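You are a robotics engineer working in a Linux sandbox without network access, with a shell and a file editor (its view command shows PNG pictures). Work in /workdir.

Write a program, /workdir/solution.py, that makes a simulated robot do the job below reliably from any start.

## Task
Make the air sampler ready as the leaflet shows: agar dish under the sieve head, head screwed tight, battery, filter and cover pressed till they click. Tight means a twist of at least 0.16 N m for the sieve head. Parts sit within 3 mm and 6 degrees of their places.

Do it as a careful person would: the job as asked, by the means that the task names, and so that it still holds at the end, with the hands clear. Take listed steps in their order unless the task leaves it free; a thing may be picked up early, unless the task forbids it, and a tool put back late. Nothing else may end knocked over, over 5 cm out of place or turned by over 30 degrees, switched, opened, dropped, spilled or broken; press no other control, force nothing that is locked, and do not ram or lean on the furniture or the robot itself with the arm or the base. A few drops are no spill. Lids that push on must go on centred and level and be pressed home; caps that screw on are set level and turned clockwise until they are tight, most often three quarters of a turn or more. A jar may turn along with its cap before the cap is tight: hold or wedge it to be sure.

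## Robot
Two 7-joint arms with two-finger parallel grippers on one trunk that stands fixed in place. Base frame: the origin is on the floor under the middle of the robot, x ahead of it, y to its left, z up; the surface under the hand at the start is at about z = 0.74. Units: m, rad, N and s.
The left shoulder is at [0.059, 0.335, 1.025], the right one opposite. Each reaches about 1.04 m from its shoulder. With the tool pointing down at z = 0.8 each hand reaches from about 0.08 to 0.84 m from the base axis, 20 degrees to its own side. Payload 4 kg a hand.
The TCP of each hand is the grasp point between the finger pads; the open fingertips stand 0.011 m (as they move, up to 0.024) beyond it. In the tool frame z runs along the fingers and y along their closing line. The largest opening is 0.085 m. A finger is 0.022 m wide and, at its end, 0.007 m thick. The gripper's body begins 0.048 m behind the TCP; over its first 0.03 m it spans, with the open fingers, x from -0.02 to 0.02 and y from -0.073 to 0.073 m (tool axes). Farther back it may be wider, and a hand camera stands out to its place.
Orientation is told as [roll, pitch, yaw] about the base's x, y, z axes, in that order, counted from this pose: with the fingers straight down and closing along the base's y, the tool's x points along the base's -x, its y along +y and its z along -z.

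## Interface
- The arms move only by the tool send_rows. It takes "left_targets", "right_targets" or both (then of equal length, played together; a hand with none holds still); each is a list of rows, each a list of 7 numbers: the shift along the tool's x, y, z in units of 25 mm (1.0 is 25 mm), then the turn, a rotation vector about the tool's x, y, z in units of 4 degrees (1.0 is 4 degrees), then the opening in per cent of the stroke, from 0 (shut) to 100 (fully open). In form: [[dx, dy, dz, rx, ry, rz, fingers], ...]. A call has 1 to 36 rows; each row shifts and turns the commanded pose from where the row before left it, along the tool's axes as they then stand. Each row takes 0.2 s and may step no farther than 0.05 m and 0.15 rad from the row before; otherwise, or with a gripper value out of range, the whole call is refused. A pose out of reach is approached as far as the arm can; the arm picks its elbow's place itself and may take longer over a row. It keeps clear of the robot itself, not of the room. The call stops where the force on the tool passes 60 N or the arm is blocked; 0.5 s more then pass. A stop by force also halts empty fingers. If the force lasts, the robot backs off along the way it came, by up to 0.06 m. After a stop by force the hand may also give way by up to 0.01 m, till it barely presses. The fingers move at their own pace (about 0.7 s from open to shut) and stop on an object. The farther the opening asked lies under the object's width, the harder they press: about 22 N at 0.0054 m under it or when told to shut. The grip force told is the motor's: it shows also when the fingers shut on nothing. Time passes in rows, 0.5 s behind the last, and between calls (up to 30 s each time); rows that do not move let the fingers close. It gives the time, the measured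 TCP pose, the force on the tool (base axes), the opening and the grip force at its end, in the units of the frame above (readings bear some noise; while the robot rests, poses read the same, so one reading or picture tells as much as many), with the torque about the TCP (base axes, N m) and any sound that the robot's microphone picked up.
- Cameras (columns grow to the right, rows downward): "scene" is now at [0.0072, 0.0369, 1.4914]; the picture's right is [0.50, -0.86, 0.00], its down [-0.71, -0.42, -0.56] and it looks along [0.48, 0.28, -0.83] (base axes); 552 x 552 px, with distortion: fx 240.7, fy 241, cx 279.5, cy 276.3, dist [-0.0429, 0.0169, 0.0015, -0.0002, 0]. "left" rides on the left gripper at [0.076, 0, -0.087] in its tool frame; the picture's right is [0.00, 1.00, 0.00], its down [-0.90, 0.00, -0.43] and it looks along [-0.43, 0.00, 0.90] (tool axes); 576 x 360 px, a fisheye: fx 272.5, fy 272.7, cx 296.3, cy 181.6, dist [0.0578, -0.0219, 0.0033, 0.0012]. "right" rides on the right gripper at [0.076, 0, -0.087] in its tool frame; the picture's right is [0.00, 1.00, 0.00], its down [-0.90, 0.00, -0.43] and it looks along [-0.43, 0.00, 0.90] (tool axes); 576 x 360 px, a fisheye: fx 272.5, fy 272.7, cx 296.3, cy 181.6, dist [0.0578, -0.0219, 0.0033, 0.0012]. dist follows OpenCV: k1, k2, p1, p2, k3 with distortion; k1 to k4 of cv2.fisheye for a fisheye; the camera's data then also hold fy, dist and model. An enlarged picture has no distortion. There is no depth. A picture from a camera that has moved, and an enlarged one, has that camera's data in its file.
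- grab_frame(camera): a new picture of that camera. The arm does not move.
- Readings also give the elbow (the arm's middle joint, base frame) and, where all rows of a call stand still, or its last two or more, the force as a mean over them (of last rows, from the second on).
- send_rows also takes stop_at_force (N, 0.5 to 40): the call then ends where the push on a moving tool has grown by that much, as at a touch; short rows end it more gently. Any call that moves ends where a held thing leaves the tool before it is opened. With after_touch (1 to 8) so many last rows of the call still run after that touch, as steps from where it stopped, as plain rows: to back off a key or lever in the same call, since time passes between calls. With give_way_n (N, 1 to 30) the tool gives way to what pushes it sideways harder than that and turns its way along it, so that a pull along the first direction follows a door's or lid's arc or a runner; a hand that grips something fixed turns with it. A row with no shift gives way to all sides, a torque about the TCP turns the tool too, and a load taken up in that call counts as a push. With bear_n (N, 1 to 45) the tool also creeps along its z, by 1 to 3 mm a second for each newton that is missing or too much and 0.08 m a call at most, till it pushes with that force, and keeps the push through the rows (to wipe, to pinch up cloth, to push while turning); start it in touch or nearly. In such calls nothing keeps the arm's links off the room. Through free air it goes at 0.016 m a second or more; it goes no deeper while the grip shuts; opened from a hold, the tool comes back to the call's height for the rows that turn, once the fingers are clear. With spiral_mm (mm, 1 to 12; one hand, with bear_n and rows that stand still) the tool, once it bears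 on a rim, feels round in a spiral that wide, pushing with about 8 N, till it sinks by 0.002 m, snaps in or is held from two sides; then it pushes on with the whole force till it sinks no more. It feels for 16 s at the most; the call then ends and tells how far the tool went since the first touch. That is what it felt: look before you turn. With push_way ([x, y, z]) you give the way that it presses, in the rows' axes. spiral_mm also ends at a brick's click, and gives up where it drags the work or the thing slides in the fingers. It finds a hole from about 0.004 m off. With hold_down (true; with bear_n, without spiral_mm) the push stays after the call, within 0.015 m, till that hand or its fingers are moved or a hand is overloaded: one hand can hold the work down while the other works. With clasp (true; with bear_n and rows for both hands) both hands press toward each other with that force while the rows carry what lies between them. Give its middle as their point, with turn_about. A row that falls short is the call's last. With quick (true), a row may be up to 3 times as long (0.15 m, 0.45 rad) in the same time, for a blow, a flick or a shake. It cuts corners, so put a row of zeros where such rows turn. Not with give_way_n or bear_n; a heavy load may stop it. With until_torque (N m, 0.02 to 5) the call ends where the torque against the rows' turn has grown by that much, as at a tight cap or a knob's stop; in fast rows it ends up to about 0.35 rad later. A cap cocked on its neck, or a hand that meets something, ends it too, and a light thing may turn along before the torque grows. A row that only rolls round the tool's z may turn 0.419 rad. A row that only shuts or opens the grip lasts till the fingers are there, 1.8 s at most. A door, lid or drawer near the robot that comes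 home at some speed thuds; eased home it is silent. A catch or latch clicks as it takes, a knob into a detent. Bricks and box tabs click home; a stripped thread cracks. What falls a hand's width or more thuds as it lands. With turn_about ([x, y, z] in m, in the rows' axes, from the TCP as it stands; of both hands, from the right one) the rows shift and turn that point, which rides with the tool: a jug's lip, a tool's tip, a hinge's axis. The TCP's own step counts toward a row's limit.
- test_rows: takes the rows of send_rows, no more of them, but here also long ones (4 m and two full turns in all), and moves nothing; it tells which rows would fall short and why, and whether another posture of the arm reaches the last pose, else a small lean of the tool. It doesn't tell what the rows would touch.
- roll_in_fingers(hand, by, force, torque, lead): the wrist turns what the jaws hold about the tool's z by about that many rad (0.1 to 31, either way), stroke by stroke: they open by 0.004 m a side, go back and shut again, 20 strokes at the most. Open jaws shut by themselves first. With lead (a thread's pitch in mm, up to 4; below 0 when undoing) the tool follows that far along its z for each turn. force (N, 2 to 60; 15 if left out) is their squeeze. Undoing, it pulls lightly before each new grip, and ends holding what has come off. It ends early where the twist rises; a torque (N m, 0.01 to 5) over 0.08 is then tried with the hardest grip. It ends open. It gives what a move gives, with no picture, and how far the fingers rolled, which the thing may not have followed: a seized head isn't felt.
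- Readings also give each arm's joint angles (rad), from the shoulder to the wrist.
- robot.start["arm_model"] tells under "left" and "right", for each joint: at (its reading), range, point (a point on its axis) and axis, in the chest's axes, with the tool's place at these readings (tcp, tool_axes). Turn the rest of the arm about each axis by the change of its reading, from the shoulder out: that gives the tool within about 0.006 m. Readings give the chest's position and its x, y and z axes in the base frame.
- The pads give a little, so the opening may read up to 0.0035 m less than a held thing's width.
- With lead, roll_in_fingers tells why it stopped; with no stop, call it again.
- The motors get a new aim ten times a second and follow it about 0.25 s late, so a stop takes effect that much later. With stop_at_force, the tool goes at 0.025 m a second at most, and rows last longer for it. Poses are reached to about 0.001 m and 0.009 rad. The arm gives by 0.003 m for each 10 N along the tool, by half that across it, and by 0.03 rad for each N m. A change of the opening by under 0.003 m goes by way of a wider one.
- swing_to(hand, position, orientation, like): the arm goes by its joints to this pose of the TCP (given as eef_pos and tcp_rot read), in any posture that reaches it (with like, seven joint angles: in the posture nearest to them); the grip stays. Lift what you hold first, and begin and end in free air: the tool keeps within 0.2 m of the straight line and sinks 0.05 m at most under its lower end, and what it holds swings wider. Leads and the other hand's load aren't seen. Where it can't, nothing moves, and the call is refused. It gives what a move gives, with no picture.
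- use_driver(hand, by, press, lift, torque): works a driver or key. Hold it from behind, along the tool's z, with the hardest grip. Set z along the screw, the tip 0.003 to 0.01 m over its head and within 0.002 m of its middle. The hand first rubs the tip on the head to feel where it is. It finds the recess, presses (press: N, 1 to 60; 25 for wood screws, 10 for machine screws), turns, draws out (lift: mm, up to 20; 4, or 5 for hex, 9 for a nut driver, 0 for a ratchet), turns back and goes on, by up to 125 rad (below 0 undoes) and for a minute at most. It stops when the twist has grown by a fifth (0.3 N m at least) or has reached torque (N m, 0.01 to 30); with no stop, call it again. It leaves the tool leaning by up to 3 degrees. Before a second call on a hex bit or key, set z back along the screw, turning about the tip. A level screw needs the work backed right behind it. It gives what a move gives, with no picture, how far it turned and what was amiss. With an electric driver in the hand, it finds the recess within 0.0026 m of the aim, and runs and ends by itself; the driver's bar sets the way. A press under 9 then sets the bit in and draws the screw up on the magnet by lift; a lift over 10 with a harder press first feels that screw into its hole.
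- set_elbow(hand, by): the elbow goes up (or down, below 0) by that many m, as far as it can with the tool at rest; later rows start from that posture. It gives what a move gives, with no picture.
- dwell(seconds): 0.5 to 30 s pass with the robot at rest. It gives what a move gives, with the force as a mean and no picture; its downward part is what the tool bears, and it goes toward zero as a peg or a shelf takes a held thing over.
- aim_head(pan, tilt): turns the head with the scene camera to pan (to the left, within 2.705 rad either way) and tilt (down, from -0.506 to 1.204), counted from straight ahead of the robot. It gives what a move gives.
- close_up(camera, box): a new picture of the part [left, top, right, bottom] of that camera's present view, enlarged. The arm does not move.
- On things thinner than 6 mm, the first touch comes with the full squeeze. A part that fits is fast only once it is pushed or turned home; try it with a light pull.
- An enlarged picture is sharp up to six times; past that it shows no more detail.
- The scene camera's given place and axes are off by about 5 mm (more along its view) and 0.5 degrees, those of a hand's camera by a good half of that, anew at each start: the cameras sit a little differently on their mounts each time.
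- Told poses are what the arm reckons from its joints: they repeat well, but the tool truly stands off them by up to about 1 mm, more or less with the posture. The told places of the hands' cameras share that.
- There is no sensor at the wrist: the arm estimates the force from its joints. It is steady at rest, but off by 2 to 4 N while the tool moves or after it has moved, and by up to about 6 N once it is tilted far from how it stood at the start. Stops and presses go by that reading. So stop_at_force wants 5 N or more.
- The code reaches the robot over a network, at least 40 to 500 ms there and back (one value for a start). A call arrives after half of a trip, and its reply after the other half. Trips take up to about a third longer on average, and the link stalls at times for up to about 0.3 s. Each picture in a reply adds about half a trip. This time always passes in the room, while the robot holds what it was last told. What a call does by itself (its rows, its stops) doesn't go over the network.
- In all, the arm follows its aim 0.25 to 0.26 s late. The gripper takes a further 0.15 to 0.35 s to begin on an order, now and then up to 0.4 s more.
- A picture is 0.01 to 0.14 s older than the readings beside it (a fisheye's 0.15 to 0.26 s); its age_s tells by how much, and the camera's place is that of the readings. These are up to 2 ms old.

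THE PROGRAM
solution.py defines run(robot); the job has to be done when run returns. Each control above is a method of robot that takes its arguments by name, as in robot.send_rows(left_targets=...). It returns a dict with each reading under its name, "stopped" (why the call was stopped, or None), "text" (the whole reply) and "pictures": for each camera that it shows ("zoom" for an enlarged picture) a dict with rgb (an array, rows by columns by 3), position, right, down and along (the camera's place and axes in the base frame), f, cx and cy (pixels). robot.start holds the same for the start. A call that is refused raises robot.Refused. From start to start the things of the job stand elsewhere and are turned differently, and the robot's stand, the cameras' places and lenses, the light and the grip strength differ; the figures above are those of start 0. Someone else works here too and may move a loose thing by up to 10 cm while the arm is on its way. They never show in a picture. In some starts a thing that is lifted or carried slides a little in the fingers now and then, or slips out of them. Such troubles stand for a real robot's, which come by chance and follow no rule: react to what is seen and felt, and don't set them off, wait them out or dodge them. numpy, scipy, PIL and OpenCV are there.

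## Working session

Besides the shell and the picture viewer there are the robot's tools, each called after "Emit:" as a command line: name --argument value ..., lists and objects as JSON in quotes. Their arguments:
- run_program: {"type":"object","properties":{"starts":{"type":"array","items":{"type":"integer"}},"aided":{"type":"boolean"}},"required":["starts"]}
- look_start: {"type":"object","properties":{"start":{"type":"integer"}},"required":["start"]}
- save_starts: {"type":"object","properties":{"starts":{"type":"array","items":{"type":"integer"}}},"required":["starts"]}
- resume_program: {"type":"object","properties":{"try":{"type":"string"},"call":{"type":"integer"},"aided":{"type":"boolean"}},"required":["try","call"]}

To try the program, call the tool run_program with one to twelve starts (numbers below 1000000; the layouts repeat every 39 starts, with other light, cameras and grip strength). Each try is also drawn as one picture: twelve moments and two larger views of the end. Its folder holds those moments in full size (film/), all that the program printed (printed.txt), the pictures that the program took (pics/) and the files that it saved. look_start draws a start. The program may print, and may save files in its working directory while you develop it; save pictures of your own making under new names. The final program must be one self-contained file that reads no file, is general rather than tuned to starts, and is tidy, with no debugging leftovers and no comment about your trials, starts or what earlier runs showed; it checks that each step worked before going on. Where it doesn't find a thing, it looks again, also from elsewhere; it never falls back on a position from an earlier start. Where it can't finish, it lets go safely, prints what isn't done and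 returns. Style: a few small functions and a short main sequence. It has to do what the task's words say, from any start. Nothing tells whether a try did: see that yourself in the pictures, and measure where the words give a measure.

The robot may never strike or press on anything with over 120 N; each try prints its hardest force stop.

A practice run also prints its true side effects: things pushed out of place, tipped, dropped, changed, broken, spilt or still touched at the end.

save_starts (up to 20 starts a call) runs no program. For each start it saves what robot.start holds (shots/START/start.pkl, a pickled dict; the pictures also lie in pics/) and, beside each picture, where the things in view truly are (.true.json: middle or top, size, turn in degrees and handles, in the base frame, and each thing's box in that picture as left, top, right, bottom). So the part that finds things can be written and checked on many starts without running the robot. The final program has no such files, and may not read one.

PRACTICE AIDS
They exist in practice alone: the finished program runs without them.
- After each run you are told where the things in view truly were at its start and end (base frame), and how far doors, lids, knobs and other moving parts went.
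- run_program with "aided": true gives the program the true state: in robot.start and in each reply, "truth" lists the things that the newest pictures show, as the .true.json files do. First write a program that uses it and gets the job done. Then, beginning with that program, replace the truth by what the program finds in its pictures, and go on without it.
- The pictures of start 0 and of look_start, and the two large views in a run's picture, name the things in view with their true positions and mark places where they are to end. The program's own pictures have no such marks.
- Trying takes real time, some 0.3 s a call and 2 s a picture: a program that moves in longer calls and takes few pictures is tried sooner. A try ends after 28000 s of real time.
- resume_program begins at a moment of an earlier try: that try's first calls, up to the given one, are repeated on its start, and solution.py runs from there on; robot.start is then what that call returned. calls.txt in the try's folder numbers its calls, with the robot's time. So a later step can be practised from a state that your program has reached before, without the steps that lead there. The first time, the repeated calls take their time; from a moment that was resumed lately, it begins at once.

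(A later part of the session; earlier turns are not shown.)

```bash
cd /workdir && ls && ls runs 2>/dev/null | tail -30; wc -l src/*.py && cat src/a_shapes.py src/b_vision.py
```

```text
pics
runs
shots
solution.py
src
start0
tmp
tools
021_start19
021_start40
021_start46
021_start56
022_start40
023_start40
024_start39
024_start41
024_start42
024_start43
024_start44
024_start45
024_start47
024_start48
024_start49
024_start50
024_start51
024_start52
025_start45
025_start48
025_start49
025_start53
025_start54
025_start55
025_start57
025_start58
025_start79
025_start84
025_start87
025_start88
  205 src/a_shapes.py
  218 src/b_vision.py
  167 src/c_arm.py
  350 src/d_bench.py
  348 src/e_steps.py
 1288 total
"""Makes the air sampler ready in the leaflet's order: battery, filter, dish, sieve head, cover.

Things are modelled as a few rounded blocks. The same blocks serve to find them in pictures, to
measure them by their outlines and to keep the hands clear of them. Poses are 4 x 4 matrices.
"""
from collections import namedtuple
from copy import copy
from functools import lru_cache
from itertools import product

import cv2
import numpy as np
from numpy.linalg import inv
from scipy.spatial.transform import Rotation

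MM = 0.001
TABLE_Z = 0.74
UP = np.array([0.0, 0.0, 1.0])
TOOL_DOWN = np.diag([-1.0, 1.0, -1.0, 1.0])


# ------------------------------------------------------------------------------------- shapes

Solid = namedtuple("Solid", "colour x y low high half_x half_y corner bevel under wall")


def block(colour, length, width, low, high, x=0, y=0, corner=0, bevel=0, under=0, wall=np.inf):
    """An upright block in mm, rounded at its corners, its upper edge and its under edge."""
    sizes = (x, y, low, high, length / 2, width / 2, corner, bevel, under, wall)
    return Solid(colour, *(MM * size for size in sizes))


def disc(colour, diameter, low, high, **details):
    return block(colour, diameter, diameter, low, high, corner=diameter / 2, **details)


SHAPES = {
    "table": [block("table", 780, 425, -1, 0)],
    "leaflet": [block("print", 426, 245, -4, 2, y=182.5), block("not table", 420, 70, -3, 0, y=35)],
    "sampler": [block("white", 200, 96, 4, 48, corner=6, bevel=6, under=6),
                block("dark", 33, 55, 48, 63, x=-68), disc("dark", 33, 48, 60, x=-12),
                disc("metal", 58, 48, 51, x=55, bevel=1), disc(None, 47, 51, 65, x=55)],
    "battery": [block("yellow", 22, 44, 0, 40, under=1.6), block("black", 22.4, 44.4, 40, 46),
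                block("yellow", 22, 44, 46, 50.7, bevel=1.6)],
    "filter": [disc("blue", 31.9, 44.2, 49, bevel=1), disc("blue", 31.9, 11, 15),
               disc("white", 31.9, 15, 44.2), disc("blue", 17, 0, 11)],
    "dish": [disc("red", 35.9, 6, 6.1), disc("rim", 36.9, 15.1, 15.11),
             disc(None, 36, 0, 6), disc(None, 38, 0, 15, wall=1)],
    "head": [disc("metal", 52.3, 32.2, 32.21), disc("holes", 35.3, 32.2, 32.21), disc(None, 54.6, 0, 31.2)],
    "cover": [disc("green", 61.5, 0, 10, bevel=1.3), disc(None, 18, 10, 27)],
    "fallen dish": [disc("pink", 37.6, 0, 6), disc("white", 37.6, 6, 15)],
    "fallen head": [disc("metal", 55, 0, 32.2, bevel=1), disc("metal", 55.2, -0.1, -0.09),
                    disc("metal", 49.4, -0.1, -0.09), disc("holes", 35.3, 32.3, 32.31)],
}
FALLEN_LOOKS = {"dish": "fallen dish", "head": "fallen head"}
# What the hands keep away from, with a margin: in the table's, the leaflet's and the base frame.
ROOM = [block(None, 3000, 900, -50, 0), block(None, 4000, 400, 0, 1500, y=395),
        block(None, 1000, 900, 0, 40, x=-1160), block(None, 200, 320, 0, 40, x=-590, y=-340),
        block(None, 1000, 400, 0, 320, x=-1090, y=215)]
BOARD = [block(None, 428, 330, -60, 4, y=150)]
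TRUNK = [block(None, 270, 920, 840, 910), disc(None, 150, 900, 1600),
         disc(None, 140, 900, 1400, x=60, y=330), disc(None, 140, 900, 1400, x=60, y=-330)]
IDLE_HAND = [block(None, 175, 160, -400, 20, x=25, corner=50)]
# The grey flanks and the rubber faces of the open finger pads, in a frame along the closing line.
ACROSS = np.array([[1.0, 0, 0, 0], [0, 0, -1, 0], [0, 1, 0, 0], [0, 0, 0, 1]])
OPEN_PADS = [solid for side in (-1, 1) for solid in (
    block("metal", 0.01, 34.1, side * 46.6 - 2.5, side * 46.6 + 2.5, x=11, y=-9.55),
    block("black", 22.3, 44, side * 43.4 - 0.75, side * 43.4 + 0.75, y=-11, corner=5))]

# In the sampler's frame: a part's place along it, and the height of its foot at the mouth and when
# seated. Over the part's foot: the fingertips and the middle of the hold. Its widths to the fingers.
Part = namedtuple("Part", "x mouth seat tips hold widths")
PARTS = {name: Part(*(MM * np.array(size) for size in sizes)) for name, sizes in {
    "battery": (-68, 63, 48, 21, 38, (44, 22)),
    "filter": (-12, 60, 49, 22, 37, (32,)),
    "dish": (55, 65, 60, 7.5, 13, (38,)),
    "head": (55, 65, 61, 15, 25, (54,)),
    "cover": (55, 84, 77, 13, 22, (18,)),
}.items()}
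CLICKING = ("battery", "filter", "cover")
COLOURFUL = ("battery", "filter", "dish", "cover")


def fingertip(opening):
    """How far the fingertips stand beyond the TCP; the fingers swing on 57 mm links."""
    return np.sqrt(0.05715 ** 2 - (opening / 2 - 0.005) ** 2) - 0.0324


def finger_solids(opening):
    """Pad, back and knuckle of both fingers, in the tool frame."""
    tip, half = fingertip(opening) / MM, opening / 2 / MM
    layers = [(23, 0, 7.5, 38, 0), (18, 7, 14, 45, 7), (38, 2, 34, 100, 40)]
    return [block(None, width, outer - inner, tip - back, tip - front, y=side * (half + (inner + outer) / 2))
            for width, inner, outer, back, front in layers for side in (-1, 1)]


def hand_balls(opening):
    """Centres and radii of balls that fill the hand, its camera and the wrist, in the tool frame."""
    tip, half = fingertip(opening) / MM, opening / 2 / MM
    finger = [(x, half + 3.5, tip - 3.5, 4) for x in (-8, 0, 8)]
    finger += [(x, half + 7, tip - back, 7.5) for x in (-4, 4) for back in (14, 24, 34)]
    finger += [(x, half + 18, tip - 54, 16) for x in (-4, 4)] + [(0, half / 2 + 33, -54, 20), (0, 50, -75, 22)]
    body = [(0, 0, -90, 42), (0, 0, -135, 46), (0, 0, -185, 48), (0, 0, -245, 50), (0, 0, -310, 60),
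            (82, 0, -102, 27), (60, 0, -125, 22), (-48, 0, -125, 25), (50, 25, -170, 28), (50, -25, -170, 28)]
    balls = MM * np.array(body + finger + [(x, -y, z, radius) for x, y, z, radius in finger])
    return balls[:, :3], balls[:, 3]


# ----------------------------------------------------------------------------------- geometry

def frame(position=(0, 0, 0), yaw=0.0, pitch=0.0, roll=0.0):
    """A pose, or a stack of poses if the arguments are arrays."""
    angles = np.stack(np.broadcast_arrays(roll, pitch, yaw), -1)
    shape = np.broadcast_shapes(angles.shape, np.shape(position))[:-1]
    turn = Rotation.from_euler("xyz", angles.reshape(-1, 3)).as_matrix()
    pose = np.tile(np.eye(4), shape + (1, 1))
    pose[..., :3, :3] = turn.reshape(angles.shape + (3,))
    pose[..., :3, 3] = position
    return pose


def angles_of(pose):
    """Yaw, pitch and roll of a pose."""
    return Rotation.from_matrix(pose[:3, :3]).as_euler("ZYX")


def gap(pose, other):
    return np.linalg.norm(pose[..., :3, 3] - other[..., :3, 3], axis=-1)


def grid(xs, ys, zs=(0.0,)):
    return np.stack(np.meshgrid(xs, ys, zs), -1).reshape(-1, 3)


def spins(count):
    """Turns about z, evenly spread over the circle."""
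    return frame(yaw=np.arange(count) * 2 * np.pi / count)


def turn_between(poses, other):
    """Roughly the angle between poses."""
    return np.abs(poses - other)[..., :3, :3].max((-2, -1))


def combined(poses, others):
    """Each of some poses followed by each of some others."""
    return (poses[:, None] @ others).reshape(-1, 4, 4)


def shifted(pose, offset):
    return frame(offset) @ pose


def carry(pose, points):
    """Points given in the frame of a pose (or of each of a stack), in the frame outside it."""
    return points @ np.swapaxes(pose[..., :3, :3], -1, -2) + pose[..., None, :3, 3]


def distance_to(solid, points):
    """Signed distance from points, in the frame of a thing, to one of its solids."""
    dx = np.abs(points[..., 0] - solid.x) - solid.half_x + solid.corner
    dy = np.abs(points[..., 1] - solid.y) - solid.half_y + solid.corner
    side = np.hypot(dx.clip(0), dy.clip(0)) + np.maximum(dx, dy).clip(None, 0) - solid.corner
    side = np.maximum(side, -side - solid.wall)
    over = np.maximum(solid.low - points[..., 2], points[..., 2] - solid.high)
    return np.hypot(side.clip(0), over.clip(0)) + np.maximum(side, over).clip(None, 0)


def distance(bodies, points):
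    """Signed distance from points to the nearest of some (solids, pose) bodies."""
    nearest = np.ones(points.shape[:-1])
    for solids, pose in bodies:
        local = (points - pose[:3, 3]) @ pose[:3, :3]
        for solid in solids:
            nearest = np.minimum(nearest, distance_to(solid, local))
    return nearest


@lru_cache(maxsize=None)
def vertices(solid):
    """Points whose convex hull is the solid."""
    angle = (np.arange(64) + 0.5) * np.pi / 32
    way = np.stack([np.cos(angle), np.sin(angle)], 1)
    arc = [(1 - np.sin(a), 1 - np.cos(a)) for a in np.linspace(0, np.pi / 2, 5)]
    levels = ([(solid.high - solid.bevel * depth, solid.bevel * inset) for depth, inset in arc]
              + [(solid.low + solid.under * depth, solid.under * inset) for depth, inset in arc])
    rings = []
    for z, inset in levels:
        radius = max(solid.corner - inset, 0)
        core = np.array([solid.half_x, solid.half_y]) - inset - radius
        rings.append(np.c_[np.sign(way) * core + way * radius + [solid.x, solid.y], np.full(64, z)])
    return np.unique(np.vstack(rings), axis=0)


def hull(solids):
    return np.vstack([vertices(solid) for solid in solids])


def height_of(name):
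    return max(solid.high for solid in SHAPES[name])


def grounded(name, pose):
    """The pose, raised or lowered till the thing's lowest point is at height 0."""
    return shifted(pose, -carry(pose, hull(SHAPES[name]))[:, 2].min() * UP)


# ------------------------------------------------------------------------------------- vision

SPANS = (16, 10, 6, 4, 2.5, 2.5)    # how far off, in pixels, the rounds of a fit look for edges


def ramp(value, zero, one):
    return np.clip((value - zero) / (one - zero), 0, 1)


def colour_maps(rgb):
    """How much each pixel has each colour, with cast and brightness judged by the blue table."""
    image = cv2.GaussianBlur(rgb, (0, 0), 0.8) + 8
    red, blue = (np.log(image[..., k] / image[..., 1]) for k in (0, 2))
    light = image.mean(2)
    table = (blue - red > 0.17) & (blue - red < 0.55) & (blue > 0.07) & (light > 90)
    if table.mean() > 0.02:
        red, blue = red - np.median(red[table]) - 0.15, blue - np.median(blue[table]) + 0.18
        light = light / np.median(light[table])
    else:
        light = light / 160
    plain = ramp(np.hypot(red, blue), 0.19, 0.11)
    maps = {
        "yellow": ramp(-blue, 0.3, 0.6) * ramp(np.abs(red - 0.15), 0.5, 0.3),
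        "green": ramp(np.minimum(-red, -blue), 0.15, 0.3) * ramp(-red, 0.28, 0.45),
        "blue": ramp(blue - red, 0.62, 0.85) * ramp(blue, 0.2, 0.35),
        "red": ramp(red, 0.08, 0.25) * ramp(blue, -0.4, -0.2),
        "pink": ramp(red, -0.01, 0.05) * ramp(np.hypot(red, blue - 0.05), 0.25, 0.18) * ramp(light, 0.5, 0.7),
        "white": plain * ramp(light, 0.6, 0.85),
        "metal": plain * ramp(light, 0.3, 0.5),
        "dark": ramp(np.hypot(red, blue), 0.4, 0.25) * ramp(light, 0.95, 0.75),
        "black": ramp(light, 0.7, 0.5),
    }
    maps["table"] = ramp(np.hypot(red + 0.15, blue - 0.18), 0.18, 0.1) * ramp(light, 0.45, 0.6)
    maps["not table"] = 1 - maps["table"]
    maps["rim"] = cv2.GaussianBlur(light, (0, 0), 1.0) / cv2.GaussianBlur(light, (0, 0), 2.5) - 1
    maps["holes"] = -maps["rim"]
    maps["print"] = ramp(cv2.GaussianBlur(np.abs(maps["rim"]), (0, 0), 5), 0.006, 0.016) * maps["not table"]
    return maps


def camera_pose(picture):
    pose = np.eye(4)
    pose[:3] = np.transpose([picture[key] for key in ("right", "down", "along", "position")])
    return pose


class View:
    """A picture, the pose of its camera and the bodies that screen a part of it."""

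    def __init__(self, picture, pose=None, screens=()):
        self.picture, self.screens = picture, list(screens)
        self.pose = camera_pose(picture) if pose is None else pose
        self.rgb = picture["rgb"].astype(np.float32)
        self.maps = colour_maps(self.rgb)
        self.is_close = self.pose[2, 3] < TABLE_Z + 0.5

    def behind(self, bodies):
        view = copy(self)
        view.screens = self.screens + bodies
        return view

    def project(self, points):
        local = (points - self.pose[:3, 3]) @ self.pose[:3, :3]
        centre = np.array([self.picture["cx"], self.picture["cy"]]) - 0.5
        return local[..., :2] / local[..., 2:].clip(0.01) * self.picture["f"] + centre

    def holds(self, pixels):
        return ((pixels > 3) & (pixels < np.array(self.rgb.shape[1::-1]) - 4)).all(-1)

    def unhidden(self, points, bodies):
        rays = points + np.multiply.outer(np.geomspace(0.004, 0.8, 60), self.pose[:3, 3] - points)
        return distance(bodies, rays).min(0) > -0.2 * MM

    def shows(self, points):
        return self.holds(self.project(points)) & self.unhidden(points, self.screens)


def sample(image, pixels):
    """Values of an image at rows of pixel positions."""
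    return cv2.remap(image, pixels.astype(np.float32), None, cv2.INTER_LINEAR,
                     borderMode=cv2.BORDER_REPLICATE)


def outline(view, corners, pose):
    """Points on the silhouette round some corners of a thing, and their outward picture normals."""
    pixels = view.project(carry(pose, corners))
    loop = cv2.convexHull(pixels.astype(np.float32), returnPoints=False)[:, 0]
    start, end = loop, np.roll(loop, -1)
    sides = pixels[end] - pixels[start]
    lengths = np.linalg.norm(sides, axis=1) + 1e-9
    ends = np.cumsum(lengths)
    along = np.arange(0.5, ends[-1], max(3, ends[-1] / 250))
    k = np.searchsorted(ends, along)
    back = ((ends[k] - along) / lengths[k])[:, None]
    normals = np.c_[sides[k, 1], -sides[k, 0]] / lengths[k, None]
    return corners[start[k]] * back + corners[end[k]] * (1 - back), normals


def find_edges(view, colour, pixels, normals, span):
    """Along each normal, the nearby edge at which the colour ends, and how distinct it is."""
    steps = np.arange(-span - 3, span + 3.25, 0.5)
    lines = pixels[:, None] + steps[:, None] * normals[:, None]
    across = normals[:, None, ::-1] * [1, -1]
    profile = sum(sample(view.rgb, lines + k * across) for k in (-1, 0, 1)) / 3
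    slope = np.linalg.norm(np.roll(profile, -2, 1) - np.roll(profile, 2, 1), axis=2)
    share = sample(view.maps[colour], lines)
    gate = np.maximum(np.roll(share, 4, 1) * (1 - np.roll(share, -4, 1)), 0.3 * (span < 5))
    if colour == "metal":
        gate = 0.7
    elif colour in ("rim", "holes"):
        gate, slope = 1.0, 300 * share.clip(0)
    peak = (slope >= np.roll(slope, 1, 1)) & (slope > np.roll(slope, -1, 1)) & (np.abs(steps) <= span)
    merit = peak * gate * ramp(slope, 6, 40)
    rows, k = np.arange(len(pixels)), (merit * np.sqrt(slope) / (1 + (steps / span) ** 2)).argmax(1)
    before, at, after = (slope[rows, k + i] for i in (-1, 0, 1))
    offset = steps[k] + 0.25 * ((after - before) / (2 * at - before - after + 1e-6)).clip(-1, 1)
    return pixels + offset[:, None] * normals, merit[rows, k]


def match_outline(view, solids, pose, span):
    """Visible outline points of a thing, with their normals, matched pixels and weights."""
    matches = [(np.zeros((0, 3)), np.zeros((0, 2)), np.zeros((0, 2)), np.zeros(0))]
    for solid in solids:
        if solid.colour in (None, "print"):
            continue
        points, normals = outline(view, vertices(solid), pose)
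        pixels = view.project(carry(pose, points))
        in_front = view.screens + [([other for other in solids if other != solid], pose)]
        seen = view.holds(pixels) & view.unhidden(carry(pose, points), in_front)
        if seen.any():
            points, normals, pixels = points[seen], normals[seen], pixels[seen]
            matches.append((points, normals, *find_edges(view, solid.colour, pixels, normals, span)))
    return [np.concatenate(column) for column in zip(*matches)]


def fit(view, solids, guess, slack, axes=None, spans=SPANS):
    """Moves a thing till its outline lies on the picture's edges.

    slack is how unsure the guess is along and about the x, y and z of a frame (a level one by default).
    Gives the pose and the share of the visible outline that an edge bears out.
    """
    def moved(change):
        x, y, z, roll, pitch, yaw = np.moveaxis(change * slack, -1, 0)
        return axes @ frame(np.stack([x, y, z], -1), yaw, pitch, roll) @ inv(axes) @ guess

    axes = frame(guess[:3, 3]) if axes is None else axes
    change = np.zeros(6)
    for span in spans:
        points, normals, found, merit = match_outline(view, solids, moved(change), span)
        if len(points) < 12:
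            return guess, 0.0
        for _ in range(4):
            trials = moved(change + np.vstack([np.zeros(6), 0.01 * np.eye(6)]))
            errors = ((view.project(carry(trials, points)) - found) * normals).sum(-1)
            error, slopes = errors[0], (errors[1:] - errors[0]) / 0.01
            weighted = slopes * merit / (1 + (error / (0.2 * span)) ** 2) / span ** 2
            change = change - np.linalg.solve(weighted @ slopes.T + np.eye(6), weighted @ error + change)
    near_enough = np.clip(0.5 * MM * view.picture["f"] / gap(view.pose, guess), 1.2, 2)
    return moved(change), np.mean((merit > 0.08) & (np.abs(error) < near_enough))


def best_fit(fits):
    return max(fits, key=lambda result: result[1])


def refit(view, solids, pose, slack, axes=None):
    """Measures a thing anew, both as if it had moved a little and as if it had not."""
    return best_fit(fit(view, solids, pose, slack, axes, spans) for spans in (SPANS, SPANS[2:]))


def colour_score(view, solids, turn, places):
    """For a thing turned so at each place: how well it has its colours, and lacks them round about."""
    def share(colour, points):
        pixels = view.project(places[:, None] + points)
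        return cv2.remap(view.maps[colour], pixels.astype(np.float32), None, cv2.INTER_LINEAR).mean(1)

    middle, spread = shifted(turn, places.mean(0)), np.linspace(-0.92, 0.92, 7)
    coloured, shares, weights = [s for s in solids if s.colour not in (None, "rim", "holes")], 0, 1e-6
    for solid in coloured:
        points = grid(solid.x + solid.half_x * spread, solid.y + solid.half_y * spread,
                      np.linspace(solid.low, solid.high, 7)[1::2])
        points = points[distance_to(solid, points) < 1e-6]
        seen = view.unhidden(carry(middle, points), [([s for s in solids if s != solid], middle)])
        if seen.any():
            shares += seen.mean() * share(solid.colour, carry(turn, points[seen]))
            weights += seen.mean()
    points, normals = outline(view, hull(coloured), middle)
    halo = carry(turn, points) + (5 * MM + 0.06 * solids[0].half_x) * normals @ view.pose[:3, :2].T
    return shares / weights - 0.7 * share(solids[0].colour, halo[::len(halo) // 40 + 1])


def search(view, solids, places, turns, count, least_score):
    """The few most likely, distinct poses of a thing among some places and turns."""
    main, found = solids[0], []
    probes = grid([-0.4 * main.half_x, 0.4 * main.half_x], [-0.7 * main.half_y, 0.7 * main.half_y],
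                  [(main.low + main.high) / 2])
    middles = places + carry(np.array(turns), probes).mean((0, 1))
    to_colour = cv2.distanceTransform((view.maps[main.colour] < 0.3).astype(np.uint8), cv2.DIST_L2, 3)
    pixels = view.project(middles)
    near = view.holds(pixels)
    near[near] = (to_colour[tuple(pixels[near].astype(int).T[::-1])] / view.picture["f"]
                  * np.linalg.norm(middles[near] - view.pose[:3, 3], axis=1) < 0.05)
    places = places[near][view.shows(middles[near])]
    for turn in turns if len(places) else ():
        pixels = view.project(places[:, None] + carry(turn, probes))
        likely = places[(sample(view.maps[main.colour], pixels) * view.holds(pixels)).mean(1) > 0.3]
        if len(likely):
            scores = colour_score(view, solids, turn, likely)
            found += [(scores[k], shifted(turn, likely[k])) for k in np.argsort(-scores)[:max(40 // len(turns), 4)]]
    best = []
    for score, pose in sorted(found, key=lambda entry: -entry[0]):
        if score < least_score or len(best) == count:
            break
        if all(gap(pose, other) > 0.012 + 0.15 * main.half_x or turn_between(pose, other) > 0.6 for _, other in best):
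            best.append((score, pose))
    return best
```

```bash
cd /workdir && cat src/c_arm.py src/d_bench.py
```

```text
# --------------------------------------------------------------------------------------- arms

class Trouble(Exception):
    """A step did not come out as it should."""


STROKE = 0.085
WIDE, NEAR = (180, 0), (125, 25)    # parts of a hand camera's view: half size and drop, in pixels


class Arm:
    """One arm with its gripper and camera."""

    def __init__(self, robot, side):
        self.robot, self.side, self.reply = robot, side, robot.start
        model = robot.start["arm_model"][side]
        points = np.array(model["point"] + [model["tcp"]]) + robot.start["chest position"]
        self.shoulder = np.r_[points[0, :2], points[1, 2]]
        self.links = np.linalg.norm(np.diff(points[1::2], axis=0), axis=1)
        self.sense = -np.sign(model["axis"][0][2])
        self.mount = inv(self.pose) @ camera_pose(robot.start["pictures"][side])
        self.mount_support = 0.0
        self.home = self.pose
        self.jaws = STROKE
        self.load = None        # the name of the held part
        self.grip = None        # its pose in the tool frame
        self.heard = ""
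        self.shunned = []       # poses that it could not get to

    def read(self, name):
        return np.array(self.reply[f"{self.side}_{name}"])

    @property
    def pose(self):
        return frame(self.read("eef_pos"), *self.read("tcp_rot")[::-1]) @ TOOL_DOWN

    @property
    def parked(self):
        return gap(self.pose, self.home) < 0.02

    def to_polar(self, pose):
        """Radius and bearing from the shoulder, height, wrist turn, pitch and roll of a tool pose."""
        x, y = pose[:2, 3] - self.shoulder[:2]
        yaw, pitch, roll = angles_of(pose @ TOOL_DOWN)
        bearing = np.arctan2(y, x)
        return np.array([np.hypot(x, y), bearing, pose[2, 3], (yaw - bearing) % (2 * np.pi) - np.pi, pitch, roll])

    def from_polar(self, polar):
        radius, bearing, height, turn, pitch, roll = np.transpose(polar)
        places = [self.shoulder[0] + radius * np.cos(bearing), self.shoulder[1] + radius * np.sin(bearing), height]
        return frame(np.transpose(places), turn + bearing + np.pi, pitch, roll) @ TOOL_DOWN

    def sweep(self, stops):
        """Poses a row apart that lead through some polar poses."""
        polar = []
        for start, end in zip(stops, stops[1:]):
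            out, around, up, turn, pitch, roll = end - start
            length = np.linalg.norm([out, around * max(start[0], end[0]), up])
            count = int(max(length / 0.035, (abs(turn + around) + abs(pitch) + abs(roll)) / 0.14)) + 1
            polar.append(np.linspace(start, end, count + 1)[1:])
        return self.from_polar(np.vstack(polar))

    def joints_for(self, poses):
        """Joint angles that reach the poses with the elbow up."""
        upper, fore, hand = self.links
        x, y, z = np.moveaxis(poses[..., :3, 3] - hand * poses[..., :3, 2] - self.shoulder, -1, 0)
        bearing = np.arctan2(y, x)
        elbow = np.arccos(np.clip((x * x + y * y + z * z - upper ** 2 - fore ** 2) / (2 * upper * fore), -1, 1))
        lift = np.arctan2(np.hypot(x, y), z) - np.arctan2(fore * np.sin(elbow), upper + fore * np.cos(elbow))
        wrist = inv(frame(yaw=bearing, pitch=lift + elbow)) @ poses
        twist = np.arctan2(wrist[..., 1, 2], wrist[..., 0, 2])
        bend = np.arccos(wrist[..., 2, 2].clip(-1, 1))
        roll = np.arctan2(-wrist[..., 2, 1], wrist[..., 2, 0])
        return np.stack([-self.sense * bearing, lift, 0 * lift, elbow, self.sense * twist, bend,
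                         self.sense * roll], -1)

    def strain(self, poses):
        """0 for a comfortable posture, 1 or more for one too near the ends of the joints."""
        elbow, twist, bend, roll = np.moveaxis(np.abs(self.joints_for(poses))[..., 3:], -1, 0)
        return np.max([(1.0 - elbow) / 0.55, (elbow - 2.25) / 0.2, (twist - 1.2) / 1.2, (bend - 1.75) / 0.2,
                       (0.45 - bend) / 0.3, (roll - 1.9) / 0.7], axis=0).clip(0)

    def take_in(self, reply):
        self.reply = reply
        self.heard += " " + str(reply.get("heard", ""))

    def follow(self, poses, start=None, **options):
        """Sends the tool through the poses, a row each. Gives why it stopped, if it did."""
        steps = inv(np.array([self.pose if start is None else start, *poses[:-1]])) @ poses
        turns = Rotation.from_matrix(steps[:, :3, :3]).as_rotvec(degrees=True)
        rows = np.c_[steps[:, :3, 3] / 0.025, turns / 4, np.full(len(steps), 100 * self.jaws / STROKE)].tolist()
        for first in range(0, len(rows), 36):
            self.take_in(self.robot.send_rows(**{f"{self.side}_targets": rows[first:first + 36]}, **options))
            if "out of reach" in self.reply["text"]:
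                raise Trouble(f"the {self.side} arm fell short of its aim")
            if self.reply["stopped"]:
                return self.reply["stopped"]
        return None

    def run_through(self, poses, start=None):
        stopped = self.follow(poses, start)
        if stopped:
            raise Trouble(stopped)

    def move(self, goal):
        """A straight move through free air."""
        self.run_through(line(self.pose, goal, 0.025))

    def feel(self, goal, force, step=0.005):
        """A slow straight move that ends early at a push. Gives whether it did."""
        return bool(self.follow(line(self.pose, goal, step), stop_at_force=force))

    def approach(self, goal):
        """A slow straight move on which nothing should be touched."""
        if self.feel(goal, 8) and gap(self.pose, goal) > 0.002:
            self.shunned.append(goal)
            raise Trouble(f"the {self.side} hand met something on its way")

    def swing(self, goal):
        self.take_in(self.robot.swing_to(hand=self.side, position=goal[:3, 3].tolist(),
                                         orientation=angles_of(goal @ TOOL_DOWN)[::-1].tolist(),
                                         like=self.joints_for(goal).tolist()))
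        if self.reply["stopped"]:
            raise Trouble(self.reply["stopped"])

    def set_jaws(self, opening):
        self.jaws = np.clip(opening, 0, STROKE)
        self.follow([self.pose])

    def close_on(self, width, squeeze):
        self.set_jaws(width - squeeze)
        note("gripped", self.read("opening"), self.read("grip_force"))
        if abs(self.read("opening") - width) > 0.004:
            raise Trouble(f"the {self.side} fingers did not close on the part")

    def look(self, part_of_view):
        half, drop = part_of_view
        lens = self.robot.start["pictures"][self.side]
        column, row = round(lens["cx"]), lens["rgb"].shape[0] // 2 + drop
        box = [column - half, row - half, column + half, row + half]
        picture = self.robot.close_up(camera=self.side, box=box)["pictures"]["zoom"]
        return View(picture, self.pose @ self.mount, [(finger_solids(self.read("opening")), self.pose)])

    def calibrate(self):
        """Finds how the camera truly sits on the hand, from the open finger pads in its picture."""
        view = self.look(NEAR)
        view.screens = []
        slack = np.array([0.003] * 3 + [0.006] * 3)
        pose, offsets = self.pose @ ACROSS, np.linspace(-0.009, 0.009, 7)
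        for tries in (grid(offsets, [0], offsets[1::2]), grid([0], offsets), grid([0], offsets / 3)):
            pose, support = best_fit(fit(view, OPEN_PADS, guess, slack) for guess in pose @ frame(tries))
        pose = pose @ inv(ACROSS)
        note("calibrate", self.side, support, inv(self.pose) @ pose)
        if support > self.mount_support:
            self.mount, self.mount_support = inv(pose) @ view.pose, support


def line(start, goal, step):
    """Poses a row apart on the straight way from start to goal."""
    turn = Rotation.from_matrix((inv(start) @ goal)[:3, :3]).as_rotvec()
    count = int(max(gap(start, goal) / step, np.linalg.norm(turn) / 0.14)) + 1
    share = np.linspace(0, 1, count + 1)[1:, None]
    poses = frame(start[:3, 3] + share * (goal - start)[:3, 3])
    poses[:, :3, :3] = start[:3, :3] @ Rotation.from_rotvec(share * turn).as_matrix()
    return poses


# -------------------------------------------------------------------------------------- bench

class Bench:
    """The arms, and where things stood when they were last seen."""

    def __init__(self, robot):
        self.robot = robot
        self.arms = [Arm(robot, "left"), Arm(robot, "right")]
        self.loose = {}         # poses in the base frame
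        self.fitted = {}        # poses in the sampler's frame
        self.secured = set()    # parts that have clicked or are screwed tight

    def pose_of(self, name):
        return self.loose["sampler"] @ self.fitted[name] if name in self.fitted else self.loose[name]

    def seat(self, name):
        return self.loose["sampler"] @ frame((PARTS[name].x, 0, PARTS[name].seat))

    def shape(self, look):
        """The solids that make up a look; the sampler's include the parts that are fitted to it."""
        fitted = self.fitted if look == "sampler" else {}
        return SHAPES[look] + [solid._replace(x=seat[0, 3], low=solid.low + seat[2, 3], high=solid.high + seat[2, 3])
                               for part, seat in fitted.items() for solid in SHAPES[part]]

    def things(self, but=None):
        """The leaflet, the sampler and the parts as (solids, pose) bodies."""
        poses = {name: self.pose_of(name) for name in [*self.loose, *(self.fitted if but != "sampler" else ())]}
        poses.update({arm.load: arm.pose @ arm.grip for arm in self.arms if arm.load})
        return [(BOARD if name == "leaflet" else SHAPES[name], pose)
                for name, pose in poses.items() if name not in (but, "table")]


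# ----------------------------------------------------------------------------------- planning

TRAVEL_Z = TABLE_Z + 0.165      # the height of the TCP on the way from place to place
MOST_LEAN = np.radians(58)
LEANS = np.radians([0, 8, -8, 15, -15, 22, -22, 32, -32, 45, -45])
SLANTS = np.radians([45, -45, 54, -54, 75, -75, 100, -100, 120, -120, 135, -135, 144, -144])


def above(poses):
    poses = poses.copy()
    poses[..., 2, 3] = poses[..., 2, 3].clip(TRAVEL_Z)
    return poses


def cost(bench, arm, poses, opening, but, margin):
    """How awkward each pose is for a hand; infinite where it can't go."""
    strain = arm.strain(poses)
    usable = (strain < 1) & (poses[..., 2, 2] < -np.cos(MOST_LEAN))
    total = np.where(usable, strain ** 2, np.inf)
    centres, radii = hand_balls(opening)
    points = carry(poses[usable], centres)
    idle = [(IDLE_HAND, other.home) for other in bench.arms if other is not arm]
    for body in [(ROOM, bench.loose["table"]), (TRUNK, frame())] + idle + bench.things(but):
        room = (distance([body], points) - radii).min(-1)
        total[usable] += np.where(room > 0, 2 * ramp(room, margin, 0) ** 2, np.inf)
    return total


def descent_cost(bench, arm, poses, opening, but):
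    """The cost of coming straight down to each pose, best with the fingers level with each other."""
    way = [poses + share * (above(poses) - poses) for share in (0, 0.12, 0.35, 1)]
    return cost(bench, arm, np.array(way), opening, but, 0.015).max(0) + 100 * poses[:, 2, 1] ** 2


def detour(arm, poses):
    """A cost that favours the hand that is out already, turned as it is, and not as it failed before."""
    failures = sum((gap(poses, goal) < 0.2) & (turn_between(poses, goal) < 0.3) for goal in arm.shunned)
    return 0.1 * np.sqrt(turn_between(poses, arm.pose)) + 0.1 * arm.parked + failures ** 2


def easiest(bench, arm, poses, opening, but=None):
    """The cost and the pose that suits a hand best."""
    costs = descent_cost(bench, arm, poses, opening, but) + detour(arm, poses)
    return costs.min(), poses[costs.argmin()]


def cheapest(options, what):
    """The rest of the option whose first entry, its cost, is lowest."""
    best = min(options, key=lambda option: option[0])
    note("plan", what, *[getattr(x, "side", x) for x in best if np.ndim(x) < 3])
    if np.isinf(best[0]):
        raise Trouble(f"no hand has room to {what}")
    return best[1:]


def route_cost(bench, arm, route):
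    """Favours short ways that keep well clear of things, and a held part over the table."""
    costs = 0.2 + cost(bench, arm, route, max(arm.jaws, arm.read("opening")), arm.load, 0.05)
    if arm.load:
        costs += ramp((inv(bench.loose["table"]) @ route)[:, 1, 3], -0.12, -0.22)
    return costs[:-1].sum()


def sweep_to(bench, arm, goal):
    """Takes a hand to a pose above the things by a short, clear way, turning where there is room."""
    start, end = arm.to_polar(arm.pose), arm.to_polar(goal)
    bearings = [start[1], end[1], (start[1] + end[1]) / 2, -0.5 * arm.sense]
    routes = [arm.sweep([start, end])] + [
        arm.sweep([start, np.r_[via, start[3:] * kept], np.r_[via, end[3:] * kept], end])
        for via in grid(np.arange(0.26, 0.7, 0.08), bearings, [max(start[2], end[2])])
        for kept in ([1, 1, 1], [1, 0, 0])]
    costs = [route_cost(bench, arm, route) for route in routes]
    note("travel", arm.side, np.argmin(costs), min(costs), end)
    if np.isinf(min(costs)):
        arm.shunned.append(goal)
        raise Trouble(f"the {arm.side} hand has no clear way")
    arm.run_through(routes[np.argmin(costs)])


def park(bench, arm):
    if not arm.parked:
        sweep_to(bench, arm, arm.home)


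def travel(bench, arm, goal):
    """Parks the other arm and brings this one out, with its elbow up, to a pose above the things."""
    for other in bench.arms:
        if other is not arm:
            park(bench, other)
    if arm.parked:
        _, bearing, _, turn, _, _ = arm.to_polar(goal)
        facing = arm.from_polar([0.27, bearing, 1.0, np.clip(turn, -2, 2), 0, 0])
        sweep_to(bench, arm, facing)
        arm.swing(facing)
    sweep_to(bench, arm, goal)


def draw_back(bench, arm):
    """Pulls an arm in, sets its elbow up and parks it as far to its side as the room allows."""
    _, bearing, height, turn, _, _ = arm.to_polar(arm.pose)
    arm.move(arm.from_polar([0.3, bearing, max(height, 1.0), turn, 0, 0]))
    turn = -1.5 * arm.sense * np.sign(arm.read("joint angles")[6])
    arm.swing(arm.from_polar([0.3, bearing, 1.0, turn, 0, 0]))
    arm.calibrate()
    arc = arm.sweep(np.array([[0.26, arm.sense * bearing, 1.0, turn, 0, 0] for bearing in (-0.6, 1.5)]))
    clear = np.cumprod(distance([(ROOM, bench.loose["table"])], arc[:, :3, 3]) > 0.15)
    arm.home = arc[max(clear.sum() - 1, 0)]
    park(bench, arm)
    if arm.mount_support < 0.8:
        arm.calibrate()
    if arm.mount_support < 0.5:
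        raise Trouble(f"the {arm.side} camera does not show the finger pads clearly")


def holds(name):
    """Ways to hold a part: a penalty, the width held and tool poses all round it, in its frame."""
    part = PARTS[name]
    for lean, (quarters, width) in product(LEANS, enumerate(part.widths)):
        depth = (part.hold - part.tips - 0.011 * abs(np.sin(lean))) / np.cos(lean)
        if depth > MM:
            tool = frame(part.hold * UP, quarters * np.pi / 2, lean) @ TOOL_DOWN
            yield 2 * abs(lean), width, symmetries(name) @ tool @ frame((depth - fingertip(width)) * UP)


def slanting_holds(name):
    """Holds for a fallen part: across its body, with room to stand it up, or at worst by its ends."""
    body = max(SHAPES[name], key=lambda solid: solid.half_x * solid.half_y * (solid.high - solid.low))
    halves = [body.half_x, body.half_y]
    for lean, quarters in product(SLANTS, range(len(set(halves)))):
        way, width = -np.array([np.sin(lean), 0, np.cos(lean)]), 2 * halves[1 - quarters]
        room = [halves[quarters], 0, (body.high - body.low) / 2] - 0.011 * np.abs(way[::-1]) - 0.003
        tips = (body.low + body.high) / 2 * UP + np.sign(way) * np.minimum(room, 0.008 * np.abs(way))
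        tool = frame(yaw=quarters * np.pi / 2) @ frame(tips, pitch=lean) @ TOOL_DOWN
        yield 8 * abs(lean), width, symmetries(name) @ tool @ frame(-fingertip(width) * UP)
    length = height_of(name)
    by_ends = frame(length / 2 * UP, roll=np.pi / 2) @ TOOL_DOWN @ frame((0.003 - fingertip(length)) * UP)
    yield 20, length, spins(36) @ by_ends


def lets_stand(tool, width):
    """Whether a part in this hold can be stood on the table."""
    centres, radii = hand_balls(width + 0.008)
    return tool[2, 2] < -np.cos(MOST_LEAN) and (carry(tool, centres)[:, 2] > radii).all()


def symmetries(name):
    return spins(2 if name == "battery" else 36)


def rolls(name):
    return spins(4 if name == "battery" else 36)


# ------------------------------------------------------------------------------------ finding

ON_TABLE = np.array([0.01, 0.01, 0.0003, 0.004, 0.004, 0.15])
PROPPED = np.array([0.01, 0.01, 0.01, 0.2, 0.2, 0.2])
SLID = np.array([0.002, 0.0007, 0.002, 0.01, 0.004, 0.02])
SWUNG = np.array([0.002, 0.0007, 0.002, 0.01, 0.06, 0.02])
IN_SEAT = np.array([0.002, 0.002, 0.002, 0.04, 0.04, 0.04])
SEARCH_X, SEARCH_Y = (-0.65, 0.4), (-0.22, 0.22)    # in the table's frame
Sighting = namedtuple("Sighting", "pose support merit")
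# The least colour score and edge support with which a thing counts as found.
CONVINCING = {"leaflet": (0.45, 0.5), "sampler": (0.46, 0.55), "battery": (0.6, 0.55), "filter": (0.48, 0.5),
              "dish": (0.5, 0.5), "head": (0.75, 0.45), "cover": (0.6, 0.6),
              "fallen dish": (0.8, 0.58), "fallen head": (0.88, 0.55)}
# The tilts, in degrees, at which a fallen part comes to rest.
RESTS = {name: (90, 180) for name in PARTS} | {"cover": (141, 180)}


def find_table(bench):
    """Looks for the table round the spot that the head looks at, and turns the head till it shows."""
    for pan in (None, 0.0, 0.6, -0.6, 1.2, -1.2):
        if pan is not None:
            bench.robot.aim_head(pan=pan, tilt=0.95)
        view = View(bench.robot.grab_frame(camera="scene")["pictures"]["scene"])
        spot = view.pose[:3, 3] + view.pose[:3, 2] * (TABLE_Z - view.pose[2, 3]) / view.pose[2, 2]
        places = spot + grid(*[np.arange(-0.36, 0.37, 0.02)] * 2)
        for score, guess in search(view, SHAPES["table"], places, spins(72)[36:], 1, 0.35):
            pose, support = fit(view, SHAPES["table"], guess, ON_TABLE * [3, 3, 0, 0, 0, 1])
            note("table", score, support, pose)
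            if support > 0.42:
                return pose
    raise Trouble("the table is nowhere to be seen")


def tilted(name, tilt, count):
    """The different ways in which a part can lean by so many degrees, with its middle at the origin."""
    sides = spins(4)[:2 if name == "battery" and tilt % 180 else 1]
    headings = spins(count)[:count if tilt % 180 else count // 2 if name == "battery" else 1]
    return combined(headings, frame(pitch=np.radians(tilt)) @ frame(-height_of(name) / 2 * UP) @ sides)


def table_spots(bench, step, heights=(0.0,)):
    """A grid over the table and the free end of the one next to it."""
    spots = grid(np.arange(*SEARCH_X, step), np.arange(*SEARCH_Y, step), heights)
    return carry(bench.loose["table"], spots[distance([(ROOM[2:], frame())], spots) > 0])


def standing_poses(bench, name):
    """The places and turns in which a thing may stand, and how unsure each of them is."""
    table = bench.loose["table"]
    if name == "leaflet":
        return (carry(table, grid(np.arange(-0.22, 0.22, 0.008), np.arange(-0.04, 0.16, 0.008))),
                frame(yaw=angles_of(table)[0] + np.linspace(-0.3, 0.3, 13), roll=np.radians(75)), ON_TABLE)
    if name == "sampler":
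        return table_spots(bench, 0.008), spins(48), ON_TABLE
    return table_spots(bench, 0.004), [grounded(name, turn) for turn in tilted(name, 0, 24)], ON_TABLE


def fallen_poses(bench, name):
    turns = [grounded(name, turn) for tilt in RESTS[name] for turn in tilted(name, tilt, 24)]
    return table_spots(bench, 0.004), turns, ON_TABLE


def propped_poses(bench, name):
    """Places and turns of a part that has fallen on or against another thing."""
    places = table_spots(bench, 0.007, np.arange(0.02, 0.12, 0.015))
    room = distance(bench.things(name), places)
    turns = np.vstack([tilted(name, tilt, 12) for tilt in range(0, 181, 20)])
    return places[(room > 0.005) & (room < 0.032)], turns, PROPPED


def sightings(bench, view, look, places, turns, slack):
    """The convincing poses among some places and turns."""
    solids, (least_score, least_support) = bench.shape(look), CONVINCING[look]
    for score, guess in search(view, solids, places, turns, 8, least_score):
        pose, support = fit(view, solids, guess, slack)
        if support > least_support:
            note("  sighting", look, score, support, pose, miss(look.split()[-1], pose))
            yield Sighting(pose, support, score + support + 0.05 * pose[2, 2])


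def find_anew(bench, view, name, thorough):
    """The best sighting of a thing anywhere in a view: standing, fallen or propped on another."""
    seen = [Sighting(None, 0, 0), *sightings(bench, view, name, *standing_poses(bench, name))]
    if name in COLOURFUL or name in PARTS and thorough and view.is_close:
        seen += sightings(bench, view, FALLEN_LOOKS.get(name, name), *fallen_poses(bench, name))
    if name in COLOURFUL and thorough and view.is_close and max(sighting.support for sighting in seen) < 0.8:
        seen += [sighting for sighting in sightings(bench, view, name, *propped_poses(bench, name))
                 if sighting.support > 0.72]
    return max(seen, key=lambda sighting: sighting.merit)


def locate(bench, view, name, thorough=True, least_support=0.5):
    """Measures a loose thing where it was last seen or, if it fits clearly better, elsewhere."""
    view, pose, support, look_about = view.behind(bench.things(name)), bench.loose.get(name), 0, True
    standing = pose is None or pose[2, 2] > 0.7
    if pose is not None:
        pose, support = refit(view, bench.shape(name if standing else FALLEN_LOOKS.get(name, name)), pose, ON_TABLE)
        if support: note("  local", name, support, pose, miss(name, pose))
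        support *= support > least_support
        look_about = support < 0.8 and name != "leaflet" and (thorough or view.shows(pose[:3, 3] + 0.02 * UP))
    if look_about:
        other = find_anew(bench, view, name, thorough)
        if other.support > support + 0.1 * standing:
            pose, support = other.pose, other.support
    if support:
        bench.loose[name] = pose
    return support > 0


def confirm(bench, view, name):
    """Measures a thing once more, just before the hand gets to it. Gives the correction."""
    before = bench.loose[name]
    seen = locate(bench, view, name, least_support=0.38)
    if not seen or gap(before, bench.loose[name]) > 0.006 or turn_between(before, bench.loose[name]) > 0.2:
        raise Trouble(f"the {name} is no longer where it was")
    return bench.loose[name] @ inv(before)


def notice(bench, view, wanted):
    """Brings the places of the loose things in a view up to date. Gives whether the wanted one shows."""
    in_use = [*bench.fitted, *(arm.load for arm in bench.arms)]
    names = [name for name in ("leaflet", "sampler", *PARTS)
             if name not in in_use and (view.is_close or name == wanted or name not in bench.loose)]
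    return wanted in [name for name in names if locate(bench, view, name, name == wanted)]


def overview(bench):
    """An enlarged picture of the table from the head camera."""
    view = View(bench.robot.grab_frame(camera="scene")["pictures"]["scene"])
    pixels = view.project(carry(bench.loose["table"], grid(SEARCH_X, SEARCH_Y)))
    middle, half = (pixels.min(0) + pixels.max(0)) / 2, np.ptp(pixels, axis=0).max() / 2 + 5
    box = np.r_[middle - half, middle + half].round().astype(int).clip(0, len(view.rgb)).tolist()
    return View(bench.robot.close_up(camera="scene", box=box)["pictures"]["zoom"])


def look_down_at(bench, spot):
    """A wide view of a spot on the table from a hand camera, high above it."""
    options = []
    for arm, lean in product(bench.arms, (0, -0.45, 0.45)):
        tool = frame(pitch=lean) @ TOOL_DOWN @ frame((0.075, 0, -0.24))
        awkward, pose = easiest(bench, arm, frame([*spot[:2], TABLE_Z]) @ spins(24) @ tool, STROKE)
        options.append((awkward + 3 * abs(lean), arm, pose))
    arm, pose = cheapest(options, "look at the table")
    arm.jaws = arm.jaws if arm.load else STROKE
    travel(bench, arm, pose)
    return arm.look(WIDE)


def close_views(bench, wanted):
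    """Views from the hands: from where they are, where the head sees a thing, then spot by spot."""
    for arm in bench.arms:
        if not arm.parked:
            yield arm.look(WIDE)
            park(bench, arm)
    if notice(bench, overview(bench), wanted):
        yield look_down_at(bench, bench.loose[wanted][:3, 3])
    for spot in carry(bench.loose["table"], grid([0, 0.25, -0.25, -0.47], [-0.05])):
        yield look_down_at(bench, spot)


def survey(bench, wanted):
    if not any(notice(bench, view, wanted) for view in close_views(bench, wanted)):
        raise Trouble(f"the {wanted} is nowhere to be seen")
```

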